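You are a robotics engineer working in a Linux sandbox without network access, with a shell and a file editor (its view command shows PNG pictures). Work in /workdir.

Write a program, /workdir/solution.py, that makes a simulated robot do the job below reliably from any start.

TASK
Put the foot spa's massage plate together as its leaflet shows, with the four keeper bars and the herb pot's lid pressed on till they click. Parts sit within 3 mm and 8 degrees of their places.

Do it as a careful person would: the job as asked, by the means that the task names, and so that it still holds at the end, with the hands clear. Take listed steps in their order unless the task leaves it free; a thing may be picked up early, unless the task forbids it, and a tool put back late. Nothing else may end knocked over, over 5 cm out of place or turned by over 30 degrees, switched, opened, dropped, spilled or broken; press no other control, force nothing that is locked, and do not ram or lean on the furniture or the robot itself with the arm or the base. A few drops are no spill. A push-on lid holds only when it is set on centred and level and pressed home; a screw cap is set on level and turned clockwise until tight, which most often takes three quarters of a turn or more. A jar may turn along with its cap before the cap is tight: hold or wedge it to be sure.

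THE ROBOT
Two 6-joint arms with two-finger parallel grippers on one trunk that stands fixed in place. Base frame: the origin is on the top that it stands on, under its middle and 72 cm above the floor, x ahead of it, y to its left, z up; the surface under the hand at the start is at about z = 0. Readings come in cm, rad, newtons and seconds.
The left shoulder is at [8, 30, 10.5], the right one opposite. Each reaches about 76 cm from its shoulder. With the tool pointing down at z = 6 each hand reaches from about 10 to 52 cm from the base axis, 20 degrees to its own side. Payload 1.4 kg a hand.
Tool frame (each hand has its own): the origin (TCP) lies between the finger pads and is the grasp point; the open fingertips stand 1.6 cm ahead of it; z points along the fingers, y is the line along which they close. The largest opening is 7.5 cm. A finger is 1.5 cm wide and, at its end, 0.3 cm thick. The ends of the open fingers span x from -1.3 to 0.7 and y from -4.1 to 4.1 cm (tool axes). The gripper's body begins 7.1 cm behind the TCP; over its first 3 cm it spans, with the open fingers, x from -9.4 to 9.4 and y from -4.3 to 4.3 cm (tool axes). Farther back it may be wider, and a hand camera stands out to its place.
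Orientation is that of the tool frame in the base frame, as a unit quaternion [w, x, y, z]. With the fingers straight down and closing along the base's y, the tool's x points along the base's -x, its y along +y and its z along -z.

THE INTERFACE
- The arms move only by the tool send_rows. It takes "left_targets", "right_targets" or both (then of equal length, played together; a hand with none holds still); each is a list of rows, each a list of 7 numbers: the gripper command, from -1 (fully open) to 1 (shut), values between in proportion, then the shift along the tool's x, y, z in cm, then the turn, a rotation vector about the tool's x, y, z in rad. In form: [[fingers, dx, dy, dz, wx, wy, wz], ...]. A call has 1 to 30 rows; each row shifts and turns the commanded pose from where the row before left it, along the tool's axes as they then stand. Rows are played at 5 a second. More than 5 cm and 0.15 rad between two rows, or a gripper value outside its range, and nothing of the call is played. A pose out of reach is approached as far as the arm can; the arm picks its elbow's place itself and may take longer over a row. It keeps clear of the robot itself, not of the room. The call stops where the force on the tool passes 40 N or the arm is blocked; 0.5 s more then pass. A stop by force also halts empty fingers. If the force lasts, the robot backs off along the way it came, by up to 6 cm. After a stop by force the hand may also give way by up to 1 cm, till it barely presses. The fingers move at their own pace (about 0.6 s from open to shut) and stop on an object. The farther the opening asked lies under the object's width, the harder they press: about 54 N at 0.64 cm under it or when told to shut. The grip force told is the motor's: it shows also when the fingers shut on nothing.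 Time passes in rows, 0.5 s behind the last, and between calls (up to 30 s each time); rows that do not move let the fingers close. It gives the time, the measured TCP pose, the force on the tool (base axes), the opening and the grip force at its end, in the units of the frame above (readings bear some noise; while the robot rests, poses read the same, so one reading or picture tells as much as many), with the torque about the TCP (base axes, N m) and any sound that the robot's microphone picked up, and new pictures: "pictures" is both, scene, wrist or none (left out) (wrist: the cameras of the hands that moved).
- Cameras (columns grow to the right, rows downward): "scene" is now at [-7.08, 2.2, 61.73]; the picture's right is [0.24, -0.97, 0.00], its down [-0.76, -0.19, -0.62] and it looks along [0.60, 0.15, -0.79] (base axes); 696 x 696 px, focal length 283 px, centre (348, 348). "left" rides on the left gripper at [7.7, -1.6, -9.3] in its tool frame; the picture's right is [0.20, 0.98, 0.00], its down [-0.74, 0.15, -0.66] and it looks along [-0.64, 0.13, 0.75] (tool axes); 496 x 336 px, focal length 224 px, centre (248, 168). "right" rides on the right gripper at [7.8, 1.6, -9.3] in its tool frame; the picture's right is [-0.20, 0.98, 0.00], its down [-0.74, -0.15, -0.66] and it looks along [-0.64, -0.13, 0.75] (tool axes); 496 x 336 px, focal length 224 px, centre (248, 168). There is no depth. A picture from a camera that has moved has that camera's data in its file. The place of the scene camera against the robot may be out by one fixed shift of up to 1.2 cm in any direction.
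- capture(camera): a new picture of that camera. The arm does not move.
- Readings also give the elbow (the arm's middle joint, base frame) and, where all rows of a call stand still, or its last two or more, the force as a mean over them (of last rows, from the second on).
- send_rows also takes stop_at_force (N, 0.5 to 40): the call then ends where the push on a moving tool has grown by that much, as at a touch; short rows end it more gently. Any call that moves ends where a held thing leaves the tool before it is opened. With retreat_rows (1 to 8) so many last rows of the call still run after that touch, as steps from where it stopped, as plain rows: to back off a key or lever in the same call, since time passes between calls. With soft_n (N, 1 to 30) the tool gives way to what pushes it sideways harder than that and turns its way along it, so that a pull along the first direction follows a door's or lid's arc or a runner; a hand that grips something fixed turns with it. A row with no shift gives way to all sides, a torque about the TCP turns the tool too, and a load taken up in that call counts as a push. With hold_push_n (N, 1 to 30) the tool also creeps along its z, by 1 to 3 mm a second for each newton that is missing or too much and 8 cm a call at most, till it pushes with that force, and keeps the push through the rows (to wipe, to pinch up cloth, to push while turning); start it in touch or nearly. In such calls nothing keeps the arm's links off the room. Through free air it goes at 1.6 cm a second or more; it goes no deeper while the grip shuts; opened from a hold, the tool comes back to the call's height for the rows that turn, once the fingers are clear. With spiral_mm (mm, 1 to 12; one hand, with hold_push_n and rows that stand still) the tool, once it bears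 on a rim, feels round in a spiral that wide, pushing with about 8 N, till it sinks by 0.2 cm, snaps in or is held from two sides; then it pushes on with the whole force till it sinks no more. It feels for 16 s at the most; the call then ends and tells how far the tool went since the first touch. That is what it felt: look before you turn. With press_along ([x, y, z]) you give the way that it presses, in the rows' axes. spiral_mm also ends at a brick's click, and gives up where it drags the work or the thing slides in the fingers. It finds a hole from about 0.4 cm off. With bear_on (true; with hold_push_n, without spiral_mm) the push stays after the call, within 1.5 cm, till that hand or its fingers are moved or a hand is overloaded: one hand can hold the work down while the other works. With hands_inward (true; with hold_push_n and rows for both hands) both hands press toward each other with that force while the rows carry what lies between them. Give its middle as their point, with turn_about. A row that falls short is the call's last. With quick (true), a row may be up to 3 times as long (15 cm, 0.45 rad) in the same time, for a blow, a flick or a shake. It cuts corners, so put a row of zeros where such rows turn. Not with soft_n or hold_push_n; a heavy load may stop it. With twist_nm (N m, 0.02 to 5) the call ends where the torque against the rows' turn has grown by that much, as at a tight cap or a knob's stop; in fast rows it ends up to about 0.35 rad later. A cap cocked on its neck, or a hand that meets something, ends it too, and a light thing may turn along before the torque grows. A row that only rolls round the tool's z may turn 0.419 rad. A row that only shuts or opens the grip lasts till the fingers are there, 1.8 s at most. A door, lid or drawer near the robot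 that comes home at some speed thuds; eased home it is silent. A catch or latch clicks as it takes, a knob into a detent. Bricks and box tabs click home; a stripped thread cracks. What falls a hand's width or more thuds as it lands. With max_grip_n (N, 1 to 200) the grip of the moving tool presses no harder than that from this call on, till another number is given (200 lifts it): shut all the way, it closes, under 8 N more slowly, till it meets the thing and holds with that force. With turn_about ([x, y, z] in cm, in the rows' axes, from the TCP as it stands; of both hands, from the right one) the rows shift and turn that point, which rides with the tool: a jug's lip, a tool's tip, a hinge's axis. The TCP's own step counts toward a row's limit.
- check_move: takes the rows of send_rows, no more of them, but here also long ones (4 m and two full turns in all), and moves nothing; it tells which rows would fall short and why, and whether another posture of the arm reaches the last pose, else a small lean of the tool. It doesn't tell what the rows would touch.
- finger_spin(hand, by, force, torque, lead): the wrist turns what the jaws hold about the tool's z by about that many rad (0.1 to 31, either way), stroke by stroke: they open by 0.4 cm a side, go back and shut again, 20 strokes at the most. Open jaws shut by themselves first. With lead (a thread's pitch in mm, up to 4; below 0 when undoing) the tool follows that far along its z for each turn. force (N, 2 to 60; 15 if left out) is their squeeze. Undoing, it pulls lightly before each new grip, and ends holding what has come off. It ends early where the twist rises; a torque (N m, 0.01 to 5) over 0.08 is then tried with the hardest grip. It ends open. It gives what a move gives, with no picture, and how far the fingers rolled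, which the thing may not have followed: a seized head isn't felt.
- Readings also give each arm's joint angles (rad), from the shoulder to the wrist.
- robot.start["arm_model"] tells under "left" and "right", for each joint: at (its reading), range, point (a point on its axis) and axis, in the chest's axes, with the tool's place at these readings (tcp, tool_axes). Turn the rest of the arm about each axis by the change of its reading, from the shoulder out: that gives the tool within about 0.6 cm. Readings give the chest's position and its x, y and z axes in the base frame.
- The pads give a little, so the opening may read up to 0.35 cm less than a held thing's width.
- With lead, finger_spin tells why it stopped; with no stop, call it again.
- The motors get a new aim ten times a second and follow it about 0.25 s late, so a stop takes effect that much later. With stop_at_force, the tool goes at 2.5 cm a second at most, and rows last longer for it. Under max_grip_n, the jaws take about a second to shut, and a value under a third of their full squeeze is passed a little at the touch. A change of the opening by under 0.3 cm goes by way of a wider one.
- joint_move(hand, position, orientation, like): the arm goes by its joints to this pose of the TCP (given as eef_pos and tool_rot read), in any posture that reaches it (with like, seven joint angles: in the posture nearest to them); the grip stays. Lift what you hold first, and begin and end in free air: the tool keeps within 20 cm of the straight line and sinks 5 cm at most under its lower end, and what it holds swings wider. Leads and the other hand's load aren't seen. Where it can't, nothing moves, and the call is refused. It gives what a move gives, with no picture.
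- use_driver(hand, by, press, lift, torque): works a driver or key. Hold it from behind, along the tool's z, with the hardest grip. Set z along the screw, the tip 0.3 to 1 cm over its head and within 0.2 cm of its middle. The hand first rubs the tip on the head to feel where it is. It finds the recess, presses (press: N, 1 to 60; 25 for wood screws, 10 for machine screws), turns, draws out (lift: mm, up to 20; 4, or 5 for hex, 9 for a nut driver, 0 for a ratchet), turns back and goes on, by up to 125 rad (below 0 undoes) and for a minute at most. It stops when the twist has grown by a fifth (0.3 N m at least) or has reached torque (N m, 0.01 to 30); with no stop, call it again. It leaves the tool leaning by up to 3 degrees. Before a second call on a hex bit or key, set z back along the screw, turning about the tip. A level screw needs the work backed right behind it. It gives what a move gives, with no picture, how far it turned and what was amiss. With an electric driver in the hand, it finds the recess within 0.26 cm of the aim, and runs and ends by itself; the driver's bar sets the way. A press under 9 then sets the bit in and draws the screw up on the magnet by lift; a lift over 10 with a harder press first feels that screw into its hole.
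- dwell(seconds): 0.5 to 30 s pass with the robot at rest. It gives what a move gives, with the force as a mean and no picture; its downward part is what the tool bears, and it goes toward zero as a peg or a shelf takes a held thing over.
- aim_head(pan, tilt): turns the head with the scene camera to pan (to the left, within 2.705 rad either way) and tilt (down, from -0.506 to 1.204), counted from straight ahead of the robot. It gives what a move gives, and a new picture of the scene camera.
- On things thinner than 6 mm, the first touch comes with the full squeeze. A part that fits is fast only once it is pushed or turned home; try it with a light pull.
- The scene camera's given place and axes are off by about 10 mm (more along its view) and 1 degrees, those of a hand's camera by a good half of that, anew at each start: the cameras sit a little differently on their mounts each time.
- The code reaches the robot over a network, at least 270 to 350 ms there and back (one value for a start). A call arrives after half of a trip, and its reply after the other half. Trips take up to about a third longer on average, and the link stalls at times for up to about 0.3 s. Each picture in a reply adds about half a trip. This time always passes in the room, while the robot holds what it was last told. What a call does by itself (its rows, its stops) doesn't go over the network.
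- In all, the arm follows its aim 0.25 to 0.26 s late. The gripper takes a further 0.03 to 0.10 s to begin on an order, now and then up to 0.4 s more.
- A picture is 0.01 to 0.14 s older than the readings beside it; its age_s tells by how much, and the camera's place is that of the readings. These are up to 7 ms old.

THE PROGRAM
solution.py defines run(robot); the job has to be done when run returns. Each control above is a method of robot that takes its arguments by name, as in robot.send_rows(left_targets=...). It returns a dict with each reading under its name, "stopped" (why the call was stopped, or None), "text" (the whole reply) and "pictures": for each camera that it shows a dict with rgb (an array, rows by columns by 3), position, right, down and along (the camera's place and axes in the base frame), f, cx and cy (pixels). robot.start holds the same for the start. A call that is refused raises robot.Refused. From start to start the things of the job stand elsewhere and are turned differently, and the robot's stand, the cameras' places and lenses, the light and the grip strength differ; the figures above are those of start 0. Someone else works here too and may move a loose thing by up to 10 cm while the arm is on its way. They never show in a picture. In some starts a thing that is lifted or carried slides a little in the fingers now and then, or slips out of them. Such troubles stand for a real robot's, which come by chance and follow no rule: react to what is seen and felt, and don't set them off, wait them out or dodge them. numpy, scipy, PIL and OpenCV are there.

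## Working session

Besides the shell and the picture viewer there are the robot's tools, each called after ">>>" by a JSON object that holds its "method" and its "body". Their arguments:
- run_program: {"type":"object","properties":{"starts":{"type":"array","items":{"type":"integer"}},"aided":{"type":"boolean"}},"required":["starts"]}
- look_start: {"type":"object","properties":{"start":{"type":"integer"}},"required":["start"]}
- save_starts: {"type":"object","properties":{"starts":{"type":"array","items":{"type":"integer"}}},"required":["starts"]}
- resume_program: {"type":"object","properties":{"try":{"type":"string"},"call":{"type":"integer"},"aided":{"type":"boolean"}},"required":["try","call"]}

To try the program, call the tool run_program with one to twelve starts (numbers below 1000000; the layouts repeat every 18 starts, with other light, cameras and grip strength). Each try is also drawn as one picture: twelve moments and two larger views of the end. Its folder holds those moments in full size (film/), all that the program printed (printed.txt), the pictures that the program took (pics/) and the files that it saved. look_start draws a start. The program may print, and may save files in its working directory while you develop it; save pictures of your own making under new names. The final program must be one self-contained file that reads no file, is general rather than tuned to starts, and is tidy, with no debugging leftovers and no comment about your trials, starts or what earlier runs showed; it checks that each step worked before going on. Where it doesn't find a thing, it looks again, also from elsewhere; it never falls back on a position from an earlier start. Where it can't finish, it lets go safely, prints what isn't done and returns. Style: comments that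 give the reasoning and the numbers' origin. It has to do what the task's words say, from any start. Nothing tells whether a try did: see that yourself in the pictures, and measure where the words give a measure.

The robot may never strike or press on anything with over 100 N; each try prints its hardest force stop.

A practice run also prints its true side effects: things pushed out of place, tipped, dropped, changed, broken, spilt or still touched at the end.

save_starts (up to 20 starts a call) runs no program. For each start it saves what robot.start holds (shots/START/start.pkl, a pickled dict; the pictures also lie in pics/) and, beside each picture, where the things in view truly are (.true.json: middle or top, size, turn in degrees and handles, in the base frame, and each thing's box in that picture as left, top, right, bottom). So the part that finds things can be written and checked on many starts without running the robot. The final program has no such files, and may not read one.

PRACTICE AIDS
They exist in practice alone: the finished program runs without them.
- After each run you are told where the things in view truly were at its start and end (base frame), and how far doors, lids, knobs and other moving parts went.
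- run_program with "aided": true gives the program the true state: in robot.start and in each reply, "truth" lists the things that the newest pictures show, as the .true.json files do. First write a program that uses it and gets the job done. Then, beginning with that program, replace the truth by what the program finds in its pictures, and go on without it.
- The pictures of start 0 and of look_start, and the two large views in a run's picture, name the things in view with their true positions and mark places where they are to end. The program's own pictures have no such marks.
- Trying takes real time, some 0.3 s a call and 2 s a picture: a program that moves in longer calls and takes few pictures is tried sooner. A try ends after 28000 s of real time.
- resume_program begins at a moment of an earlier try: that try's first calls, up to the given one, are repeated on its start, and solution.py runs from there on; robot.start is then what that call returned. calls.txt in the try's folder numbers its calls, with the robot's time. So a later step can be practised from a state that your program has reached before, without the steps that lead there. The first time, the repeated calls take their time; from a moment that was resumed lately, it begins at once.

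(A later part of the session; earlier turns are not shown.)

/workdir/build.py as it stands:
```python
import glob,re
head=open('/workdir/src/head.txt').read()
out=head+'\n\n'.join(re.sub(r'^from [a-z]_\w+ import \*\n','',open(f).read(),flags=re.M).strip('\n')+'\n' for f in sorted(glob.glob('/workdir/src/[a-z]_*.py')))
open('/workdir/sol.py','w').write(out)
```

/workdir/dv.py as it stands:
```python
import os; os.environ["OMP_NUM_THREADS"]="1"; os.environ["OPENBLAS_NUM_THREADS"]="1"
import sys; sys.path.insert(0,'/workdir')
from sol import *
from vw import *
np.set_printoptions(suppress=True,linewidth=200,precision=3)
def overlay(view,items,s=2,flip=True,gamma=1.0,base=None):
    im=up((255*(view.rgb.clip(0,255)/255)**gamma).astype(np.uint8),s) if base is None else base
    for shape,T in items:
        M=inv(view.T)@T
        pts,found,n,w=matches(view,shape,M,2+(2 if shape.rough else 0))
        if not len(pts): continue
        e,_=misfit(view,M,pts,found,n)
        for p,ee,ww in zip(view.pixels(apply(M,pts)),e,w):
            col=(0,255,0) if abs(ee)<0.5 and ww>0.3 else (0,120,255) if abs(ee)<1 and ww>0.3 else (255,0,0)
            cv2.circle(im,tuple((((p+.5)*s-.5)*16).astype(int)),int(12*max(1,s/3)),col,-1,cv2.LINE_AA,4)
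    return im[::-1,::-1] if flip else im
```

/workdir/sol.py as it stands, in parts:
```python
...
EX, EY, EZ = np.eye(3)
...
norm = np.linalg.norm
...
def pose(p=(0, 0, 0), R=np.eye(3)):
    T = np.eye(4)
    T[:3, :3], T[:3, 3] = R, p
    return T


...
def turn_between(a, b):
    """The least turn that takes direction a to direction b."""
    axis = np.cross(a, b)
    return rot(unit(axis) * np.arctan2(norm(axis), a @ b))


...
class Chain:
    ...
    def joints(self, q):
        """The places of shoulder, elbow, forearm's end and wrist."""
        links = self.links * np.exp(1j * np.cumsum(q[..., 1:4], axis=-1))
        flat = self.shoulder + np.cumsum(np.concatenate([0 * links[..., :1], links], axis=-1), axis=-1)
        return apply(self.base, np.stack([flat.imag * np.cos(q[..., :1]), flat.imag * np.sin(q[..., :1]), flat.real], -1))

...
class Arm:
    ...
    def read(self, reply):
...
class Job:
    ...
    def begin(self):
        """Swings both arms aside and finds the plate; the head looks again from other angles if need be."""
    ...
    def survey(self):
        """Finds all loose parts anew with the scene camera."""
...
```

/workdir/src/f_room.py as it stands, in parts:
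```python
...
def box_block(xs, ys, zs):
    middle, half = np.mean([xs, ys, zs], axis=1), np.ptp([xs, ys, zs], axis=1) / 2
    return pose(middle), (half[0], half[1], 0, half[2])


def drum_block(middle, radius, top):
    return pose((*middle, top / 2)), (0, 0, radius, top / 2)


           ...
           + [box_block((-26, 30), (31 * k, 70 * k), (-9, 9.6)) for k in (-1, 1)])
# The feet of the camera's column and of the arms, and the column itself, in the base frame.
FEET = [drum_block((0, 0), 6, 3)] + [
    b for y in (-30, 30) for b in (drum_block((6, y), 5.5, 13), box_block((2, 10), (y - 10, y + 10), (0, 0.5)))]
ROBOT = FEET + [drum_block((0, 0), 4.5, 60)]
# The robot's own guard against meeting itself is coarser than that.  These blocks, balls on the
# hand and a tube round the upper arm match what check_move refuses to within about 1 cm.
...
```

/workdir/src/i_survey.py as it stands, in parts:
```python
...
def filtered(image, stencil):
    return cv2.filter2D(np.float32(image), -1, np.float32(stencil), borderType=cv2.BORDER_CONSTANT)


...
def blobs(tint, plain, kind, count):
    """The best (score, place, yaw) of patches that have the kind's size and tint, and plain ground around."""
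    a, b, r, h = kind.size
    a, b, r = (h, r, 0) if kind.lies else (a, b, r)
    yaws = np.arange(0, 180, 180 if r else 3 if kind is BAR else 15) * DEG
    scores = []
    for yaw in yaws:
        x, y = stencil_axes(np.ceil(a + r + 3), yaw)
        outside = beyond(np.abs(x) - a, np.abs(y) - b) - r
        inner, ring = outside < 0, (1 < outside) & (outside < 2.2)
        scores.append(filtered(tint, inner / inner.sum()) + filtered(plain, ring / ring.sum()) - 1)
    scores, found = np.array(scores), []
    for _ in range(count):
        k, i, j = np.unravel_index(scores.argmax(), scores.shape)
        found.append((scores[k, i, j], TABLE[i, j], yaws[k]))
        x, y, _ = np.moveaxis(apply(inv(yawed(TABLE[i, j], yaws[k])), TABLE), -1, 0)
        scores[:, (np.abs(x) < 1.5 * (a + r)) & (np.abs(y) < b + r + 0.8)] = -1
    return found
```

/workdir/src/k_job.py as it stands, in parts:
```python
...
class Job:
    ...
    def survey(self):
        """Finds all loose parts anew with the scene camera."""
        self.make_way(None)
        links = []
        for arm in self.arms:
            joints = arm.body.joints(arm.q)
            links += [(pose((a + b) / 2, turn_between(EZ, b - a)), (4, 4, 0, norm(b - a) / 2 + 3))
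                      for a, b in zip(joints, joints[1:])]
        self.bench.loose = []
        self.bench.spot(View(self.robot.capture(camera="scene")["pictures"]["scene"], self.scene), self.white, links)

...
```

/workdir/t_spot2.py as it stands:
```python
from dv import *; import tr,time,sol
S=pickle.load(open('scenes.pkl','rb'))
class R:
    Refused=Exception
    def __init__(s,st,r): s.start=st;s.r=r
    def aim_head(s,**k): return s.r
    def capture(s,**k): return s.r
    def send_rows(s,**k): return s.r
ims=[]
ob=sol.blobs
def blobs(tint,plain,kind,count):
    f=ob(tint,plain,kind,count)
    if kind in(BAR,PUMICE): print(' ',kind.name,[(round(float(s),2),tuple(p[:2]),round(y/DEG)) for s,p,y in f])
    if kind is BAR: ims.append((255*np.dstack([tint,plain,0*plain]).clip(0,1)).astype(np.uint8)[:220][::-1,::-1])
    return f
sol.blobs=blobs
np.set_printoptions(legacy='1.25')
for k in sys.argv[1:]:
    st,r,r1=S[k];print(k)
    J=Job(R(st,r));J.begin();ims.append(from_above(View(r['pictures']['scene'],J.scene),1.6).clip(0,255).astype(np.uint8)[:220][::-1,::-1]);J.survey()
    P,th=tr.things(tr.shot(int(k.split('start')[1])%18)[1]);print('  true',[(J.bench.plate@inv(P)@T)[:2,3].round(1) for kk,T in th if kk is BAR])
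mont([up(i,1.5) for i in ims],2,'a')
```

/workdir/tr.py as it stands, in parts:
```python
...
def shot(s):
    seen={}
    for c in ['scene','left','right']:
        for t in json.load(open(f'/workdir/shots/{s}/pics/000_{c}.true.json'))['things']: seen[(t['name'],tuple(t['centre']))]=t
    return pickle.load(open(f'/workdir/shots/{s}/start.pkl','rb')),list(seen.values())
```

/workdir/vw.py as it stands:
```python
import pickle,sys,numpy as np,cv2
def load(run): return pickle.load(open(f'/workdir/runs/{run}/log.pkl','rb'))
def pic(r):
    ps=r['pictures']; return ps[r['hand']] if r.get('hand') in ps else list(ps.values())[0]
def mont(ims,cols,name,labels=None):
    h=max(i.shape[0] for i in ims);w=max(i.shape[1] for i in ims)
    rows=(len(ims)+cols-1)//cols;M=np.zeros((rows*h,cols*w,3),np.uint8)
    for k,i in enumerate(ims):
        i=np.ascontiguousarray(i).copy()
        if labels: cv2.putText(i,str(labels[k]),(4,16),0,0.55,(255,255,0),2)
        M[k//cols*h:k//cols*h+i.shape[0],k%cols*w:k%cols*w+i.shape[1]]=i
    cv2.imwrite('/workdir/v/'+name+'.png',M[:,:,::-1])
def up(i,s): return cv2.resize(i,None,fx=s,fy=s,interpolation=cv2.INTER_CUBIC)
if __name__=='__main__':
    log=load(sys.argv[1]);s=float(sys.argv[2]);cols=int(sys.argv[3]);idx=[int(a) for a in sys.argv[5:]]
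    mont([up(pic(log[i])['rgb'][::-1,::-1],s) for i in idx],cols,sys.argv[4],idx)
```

View /workdir/v/a.png

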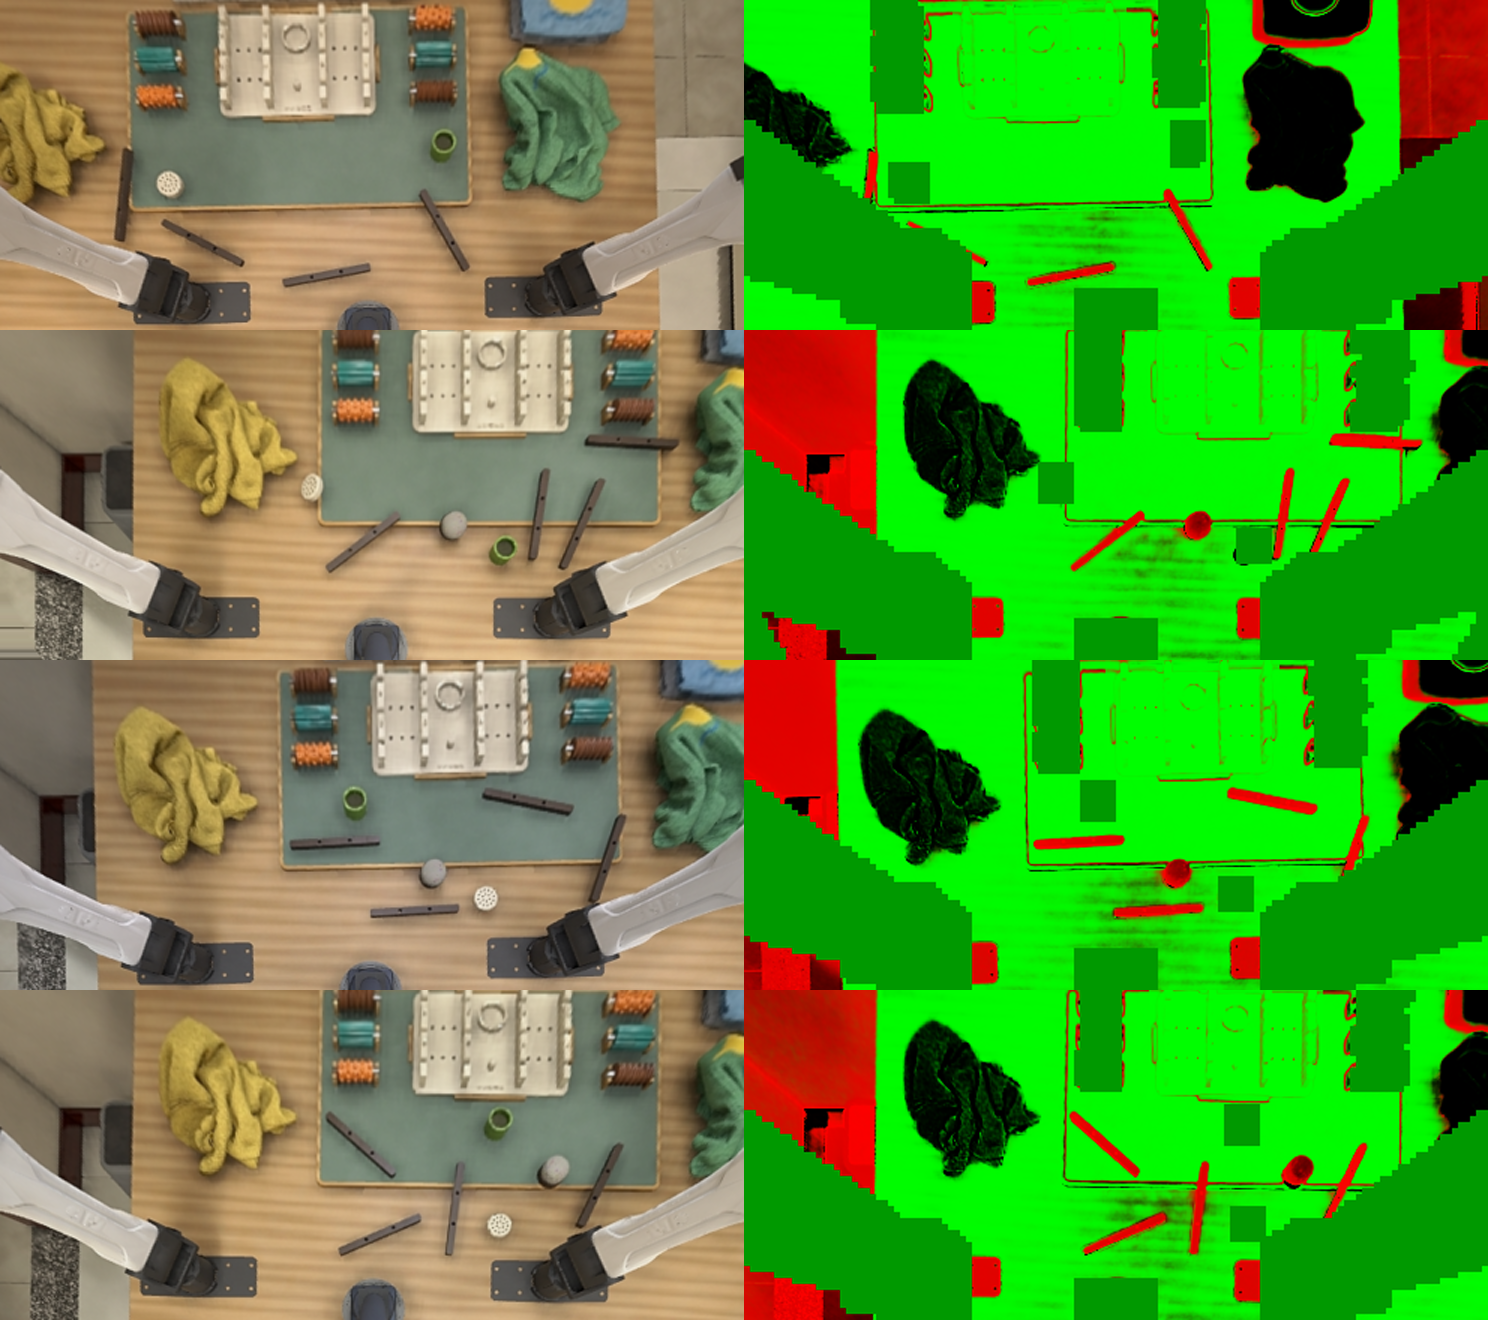

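```bash
cd /workdir; python3 - <<'E'
p='src/f_room.py';s=open(p).read()
s=s.replace('''# The feet of the camera's column and of the arms, and the column itself, in the base frame.
FEET = [drum_block((0, 0), 6, 3)] + [
    b for y in (-30, 30) for b in (drum_block((6, y), 5.5, 13), box_block((2, 10), (y - 10, y + 10), (0, 0.5)))]
ROBOT = FEET + [drum_block((0, 0), 4.5, 60)]
''','''# The feet of the camera's column and of the arms, and what stands on them, in the base frame.
FEET = [drum_block((0, 0), 6, 3)] + [box_block((2, 10), (y - 10, y + 10), (0, 0.9)) for y in (-30, 30)]
ROBOT = FEET + [drum_block((0, 0), 4.5, 60)] + [drum_block((6, y), 5.5, 13) for y in (-30, 30)]
''')
open(p,'w').write(s)
p='src/k_job.py';s=open(p).read()
s=s.replace('''            joints = arm.body.joints(arm.q)
            links += [(pose((a + b) / 2, turn_between(EZ, b - a)), (4, 4, 0, norm(b - a) / 2 + 3))
                      for a, b in zip(joints, joints[1:])]''','''            joints = [arm.body.base[:3, 3] * [1, 1, 0], *arm.body.joints(arm.q)]
            links += [(pose((a + b) / 2, turn_between(EZ, b - a)), (half, half, 0, norm(b - a) / 2 + 1))
                      for a, b, half in zip(joints, joints[1:], (3, 1.8, 3, 3))]''')
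open(p,'w').write(s)
E
python3 build.py;python3 t_spot2.py 011_start0 011_start13 011_start2 011_start16; python3 - <<'E'
from dv import *; import tr
for s in (0,4,13): print([(t['name'],t['centre'],t['size'],t['yaw']) for t in tr.shot(s)[1] if t['name'] not in tr.KINDS])
E
```

```text
011_start0
  keeper bar [(0.81, (16.5, -12.25), 30), (0.72, (9.0, 7.75), 102), (0.71, (23.5, 41.0), 174), (0.62, (14.25, 27.75), 63), (0.39, (56.0, -23.5), 3), (0.39, (75.5, 50.5), 90)]
  pumice disc [(0.3, (65.5, 39.5), 0), (0.2, (49.0, -49.0), 0), (0.19, (57.5, -49.0), 0)]
  true [array([9.2, 7.5]), array([22.3, 41.4]), array([ 16.5, -12.3]), array([14.6, 28.4])]
011_start13
  keeper bar [(0.84, (22.75, -35.25), 156), (0.83, (36.25, -43.25), 87), (0.8, (24.25, -28.0), 171), (0.77, (19.75, 1.25), 129), (0.42, (29.25, 40.5), 0), (0.42, (56.75, -55.75), 0)]
  pumice disc [(0.77, (22.25, -13.75), 0), (0.35, (19.75, 42.0), 0), (0.27, (23.0, 41.75), 0)]
  true [array([ 22.3, -35.2]), array([19.6,  1.3]), array([ 36.1, -43.5]), array([ 24. , -28.1])]
011_start2
  keeper bar [(0.92, (31.25, -26.25), 81), (0.88, (24.25, 6.25), 93), (0.83, (22.0, -39.5), 162), (0.72, (13.0, -7.25), 93), (0.46, (27.25, 47.0), 0), (0.42, (55.75, -48.75), 3)]
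  pumice disc [(0.71, (19.5, -10.5), 0), (0.39, (22.0, 48.0), 0), (0.25, (43.0, 48.5), 0)]
  true [array([ 31.2, -26.2]), array([13.3, -7.4]), array([24.4,  6. ])]
011_start16
  keeper bar [(0.89, (29.25, -43.5), 81), (0.87, (32.5, -0.5), 90), (0.68, (22.25, -1.0), 57), (0.44, (56.75, -55.75), 3), (0.42, (32.25, 40.5), 0), (0.36, (54.5, 40.75), 0)]
  pumice disc [(0.8, (24.5, -15.5), 0), (0.37, (19.25, 41.75), 0), (0.25, (22.75, 41.5), 0)]
  true [array([ 14.8, -44.6]), array([32.4, -0.7]), array([ 29. , -43.8]), array([22.3, -0.8])]Traceback (most recent call last):
  File "<stdin>", line 2, in <module>
KeyError: 'size'
```

View /workdir/v/a.png

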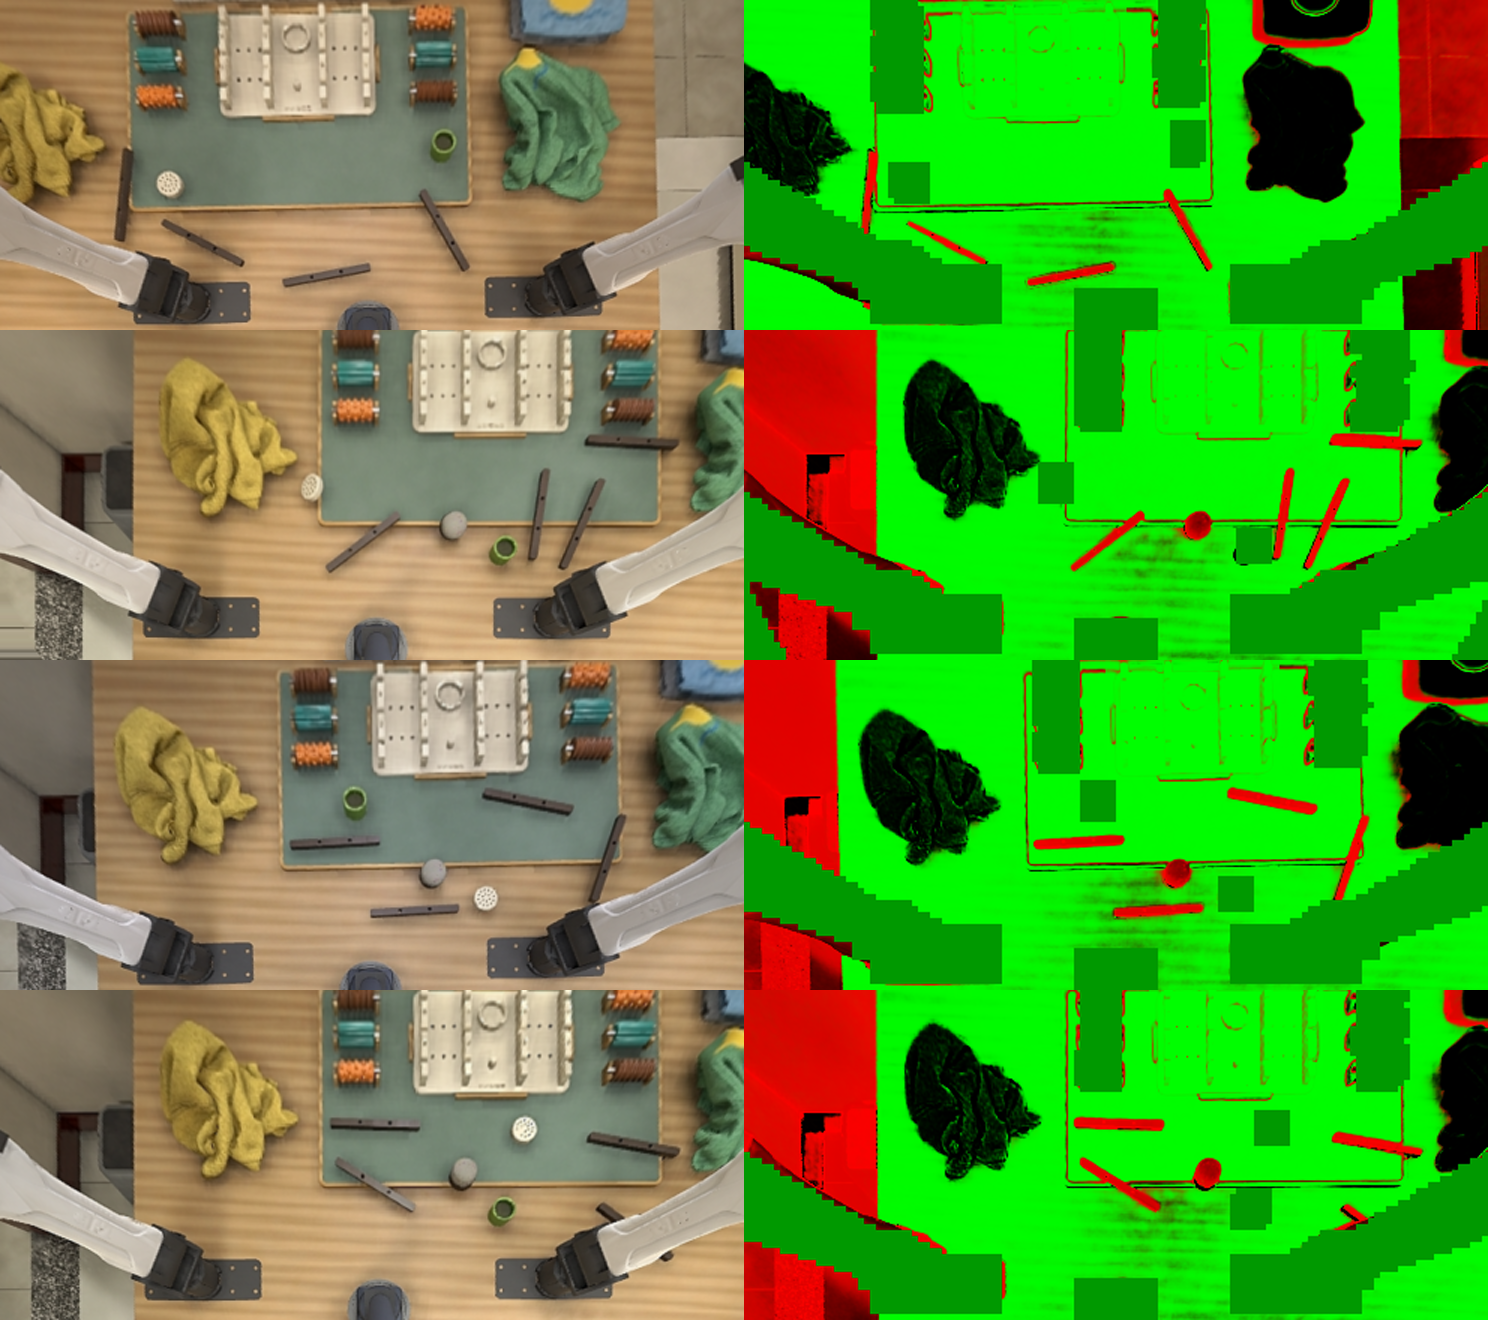

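```bash
cd /workdir; python3 - <<'E'
p='src/i_survey.py';s=open(p).read()
s=s.replace('''        scores.append(filtered(tint, inner / inner.sum()) + filtered(plain, ring / ring.sum()) - 1)
''','''        # The poorest side counts: the floor beyond the table's edge has plain ground on one side, too.
        sides = [ring & (way > 0) for way in (y, -y, x, -x)[:4 if r else 2]]
        around = np.min([filtered(plain, side / side.sum()) for side in sides], axis=0)
        scores.append(filtered(tint, inner / inner.sum()) + around - 1)
''')
s=s.replace("and plain ground around.","and plain ground all round.")
open(p,'w').write(s)
E
python3 build.py; cat > t_spot3.py <<'E'
from dv import *; import tr,time,sol
S=pickle.load(open('scenes.pkl','rb'))
class R:
    Refused=Exception
    def __init__(s,st,r): s.start=st;s.r=r
    def aim_head(s,**k): return s.r
    def capture(s,**k): return s.r
    def send_rows(s,**k): return s.r
ob=sol.blobs
def blobs(tint,plain,kind,count):
    f=ob(tint,plain,kind,count);n=count-2
    print(kind.name[:3]+kind.name[-1],' '.join(f'{100*s:.0f}' for s,p,y in f[max(n-2,0):n]),'/',f'{100*f[n][0]:.0f}',end=' | ')
    return f
sol.blobs=blobs
for k in list(S)[:16]:
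    st,r,r1=S[k];print(k[9:],end=': ')
    J=Job(R(st,r));J.begin();J.survey();print()
E
python3 t_spot3.py; python3 - <<'E'
from dv import *; import tr
for s in (0,4,13): print([(t['name'],t.get('centre'),t.get('size'),t.get('yaw')) for t in tr.shot(s)[1] if t['name'] not in tr.KINDS])
E
```

```text
1: bror 71 56 / 15 | orar 67 40 / 1 | tear 60 57 / 11 | hert 68 / 2 | herd 76 / 38 | keer 81 68 / 24 | pumc 74 / 13 | 
12: bror 75 68 / 14 | orar 77 56 / 2 | tear 62 57 / 3 | hert 72 / 0 | herd 80 / 1 | keer 65 55 / 23 | pumc 67 / 24 | 
5: bror 70 66 / 6 | orar 67 44 / 4 | tear 53 51 / -0 | hert 62 / 0 | herd 80 / 3 | keer 88 72 / 24 | pumc 58 / 9 | 
9: bror 75 73 / 12 | orar 72 49 / 1 | tear 64 57 / -0 | hert 27 / 1 | herd 82 / 20 | keer 70 67 / 25 | pumc 78 / 17 | 
0: bror 78 64 / 5 | orar 76 60 / 5 | tear 61 59 / 4 | hert 87 / 0 | herd 91 / 14 | keer 70 58 / 16 | pumc 10 / 4 | 
1: bror 70 61 / 13 | orar 68 43 / -0 | tear 61 53 / 5 | hert 64 / 1 | herd 78 / 37 | keer 80 71 / 24 | pumc 75 / 13 | 
10: bror 71 43 / 5 | orar 74 55 / 1 | tear 54 53 / -0 | hert 71 / 10 | herd 86 / 32 | keer 76 76 / 24 | pumc 72 / 3 | 
13: bror 76 68 / 19 | orar 54 50 / 2 | tear 60 56 / -0 | hert 75 / 0 | herd 80 / 11 | keer 75 74 / 25 | pumc 72 / 20 | 
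14: bror 79 60 / 6 | orar 76 60 / 2 | tear 60 56 / -0 | hert 69 / 2 | herd 77 / 21 | keer 88 74 / 25 | pumc 79 / 3 | 
16: bror 67 65 / 19 | orar 59 46 / 1 | tear 64 60 / -0 | hert 70 / 1 | herd 86 / -0 | keer 68 29 / 24 | pumc 71 / 21 | 
2: bror 72 60 / 16 | orar 62 44 / -0 | tear 66 54 / 2 | hert 85 / 1 | herd 88 / 6 | keer 82 70 / 36 | pumc 67 / 19 | 
3: bror 74 69 / 8 | orar 73 52 / -0 | tear 58 55 / 2 | hert 88 / 0 | herd 94 / 31 | keer 77 63 / 25 | pumc 84 / 4 | 
4: bror 70 59 / 21 | orar 47 40 / -0 | tear 58 54 / -0 | hert 73 / 0 | herd 81 / 42 | keer 76 48 / 24 | pumc 67 / 26 | 
6: bror 66 65 / 16 | orar 54 41 / -0 | tear 62 50 / -0 | hert 70 / 5 | herd 68 / 13 | keer 76 63 / 26 | pumc 73 / 3 | 
7: bror 67 62 / 15 | orar 58 53 / 3 | tear 58 53 / -0 | hert 74 / 1 | herd 88 / 19 | keer 69 65 / 20 | pumc 72 / 17 | 
8: bror 73 36 / 15 | orar 60 46 / 0 | tear 54 52 / 1 | hert 68 / 1 | herd 88 / 22 | keer 77 61 / 34 | pumc 88 / 6 | 
[('green t-shirt', [33.9, -31.0, 2.6], None, None), ("folded child's t-shirt", [59.0, -34.0, 3.1], [18.9, 22.9, 2.1], -89.0), ('massage plate', [45.3, 11.0, 2.8], [26.0, 17.0, 3.7], -90.0)]
[('yellow t-shirt', [34.6, 30.4, 3.0], None, None), ('massage plate', [45.3, -14.0, 2.8], [26.0, 17.0, 3.7], -90.0), ('massage work board', [38.5, -14.0, 1.4], [58.0, 34.0, 2.8], -90.0)]
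[('yellow t-shirt', [34.6, 25.4, 3.0], None, None), ('massage plate', [45.3, -19.0, 2.8], [26.0, 17.0, 3.7], -90.0), ('massage work board', [38.5, -19.0, 1.4], [58.0, 34.0, 2.8], -90.0)]
```

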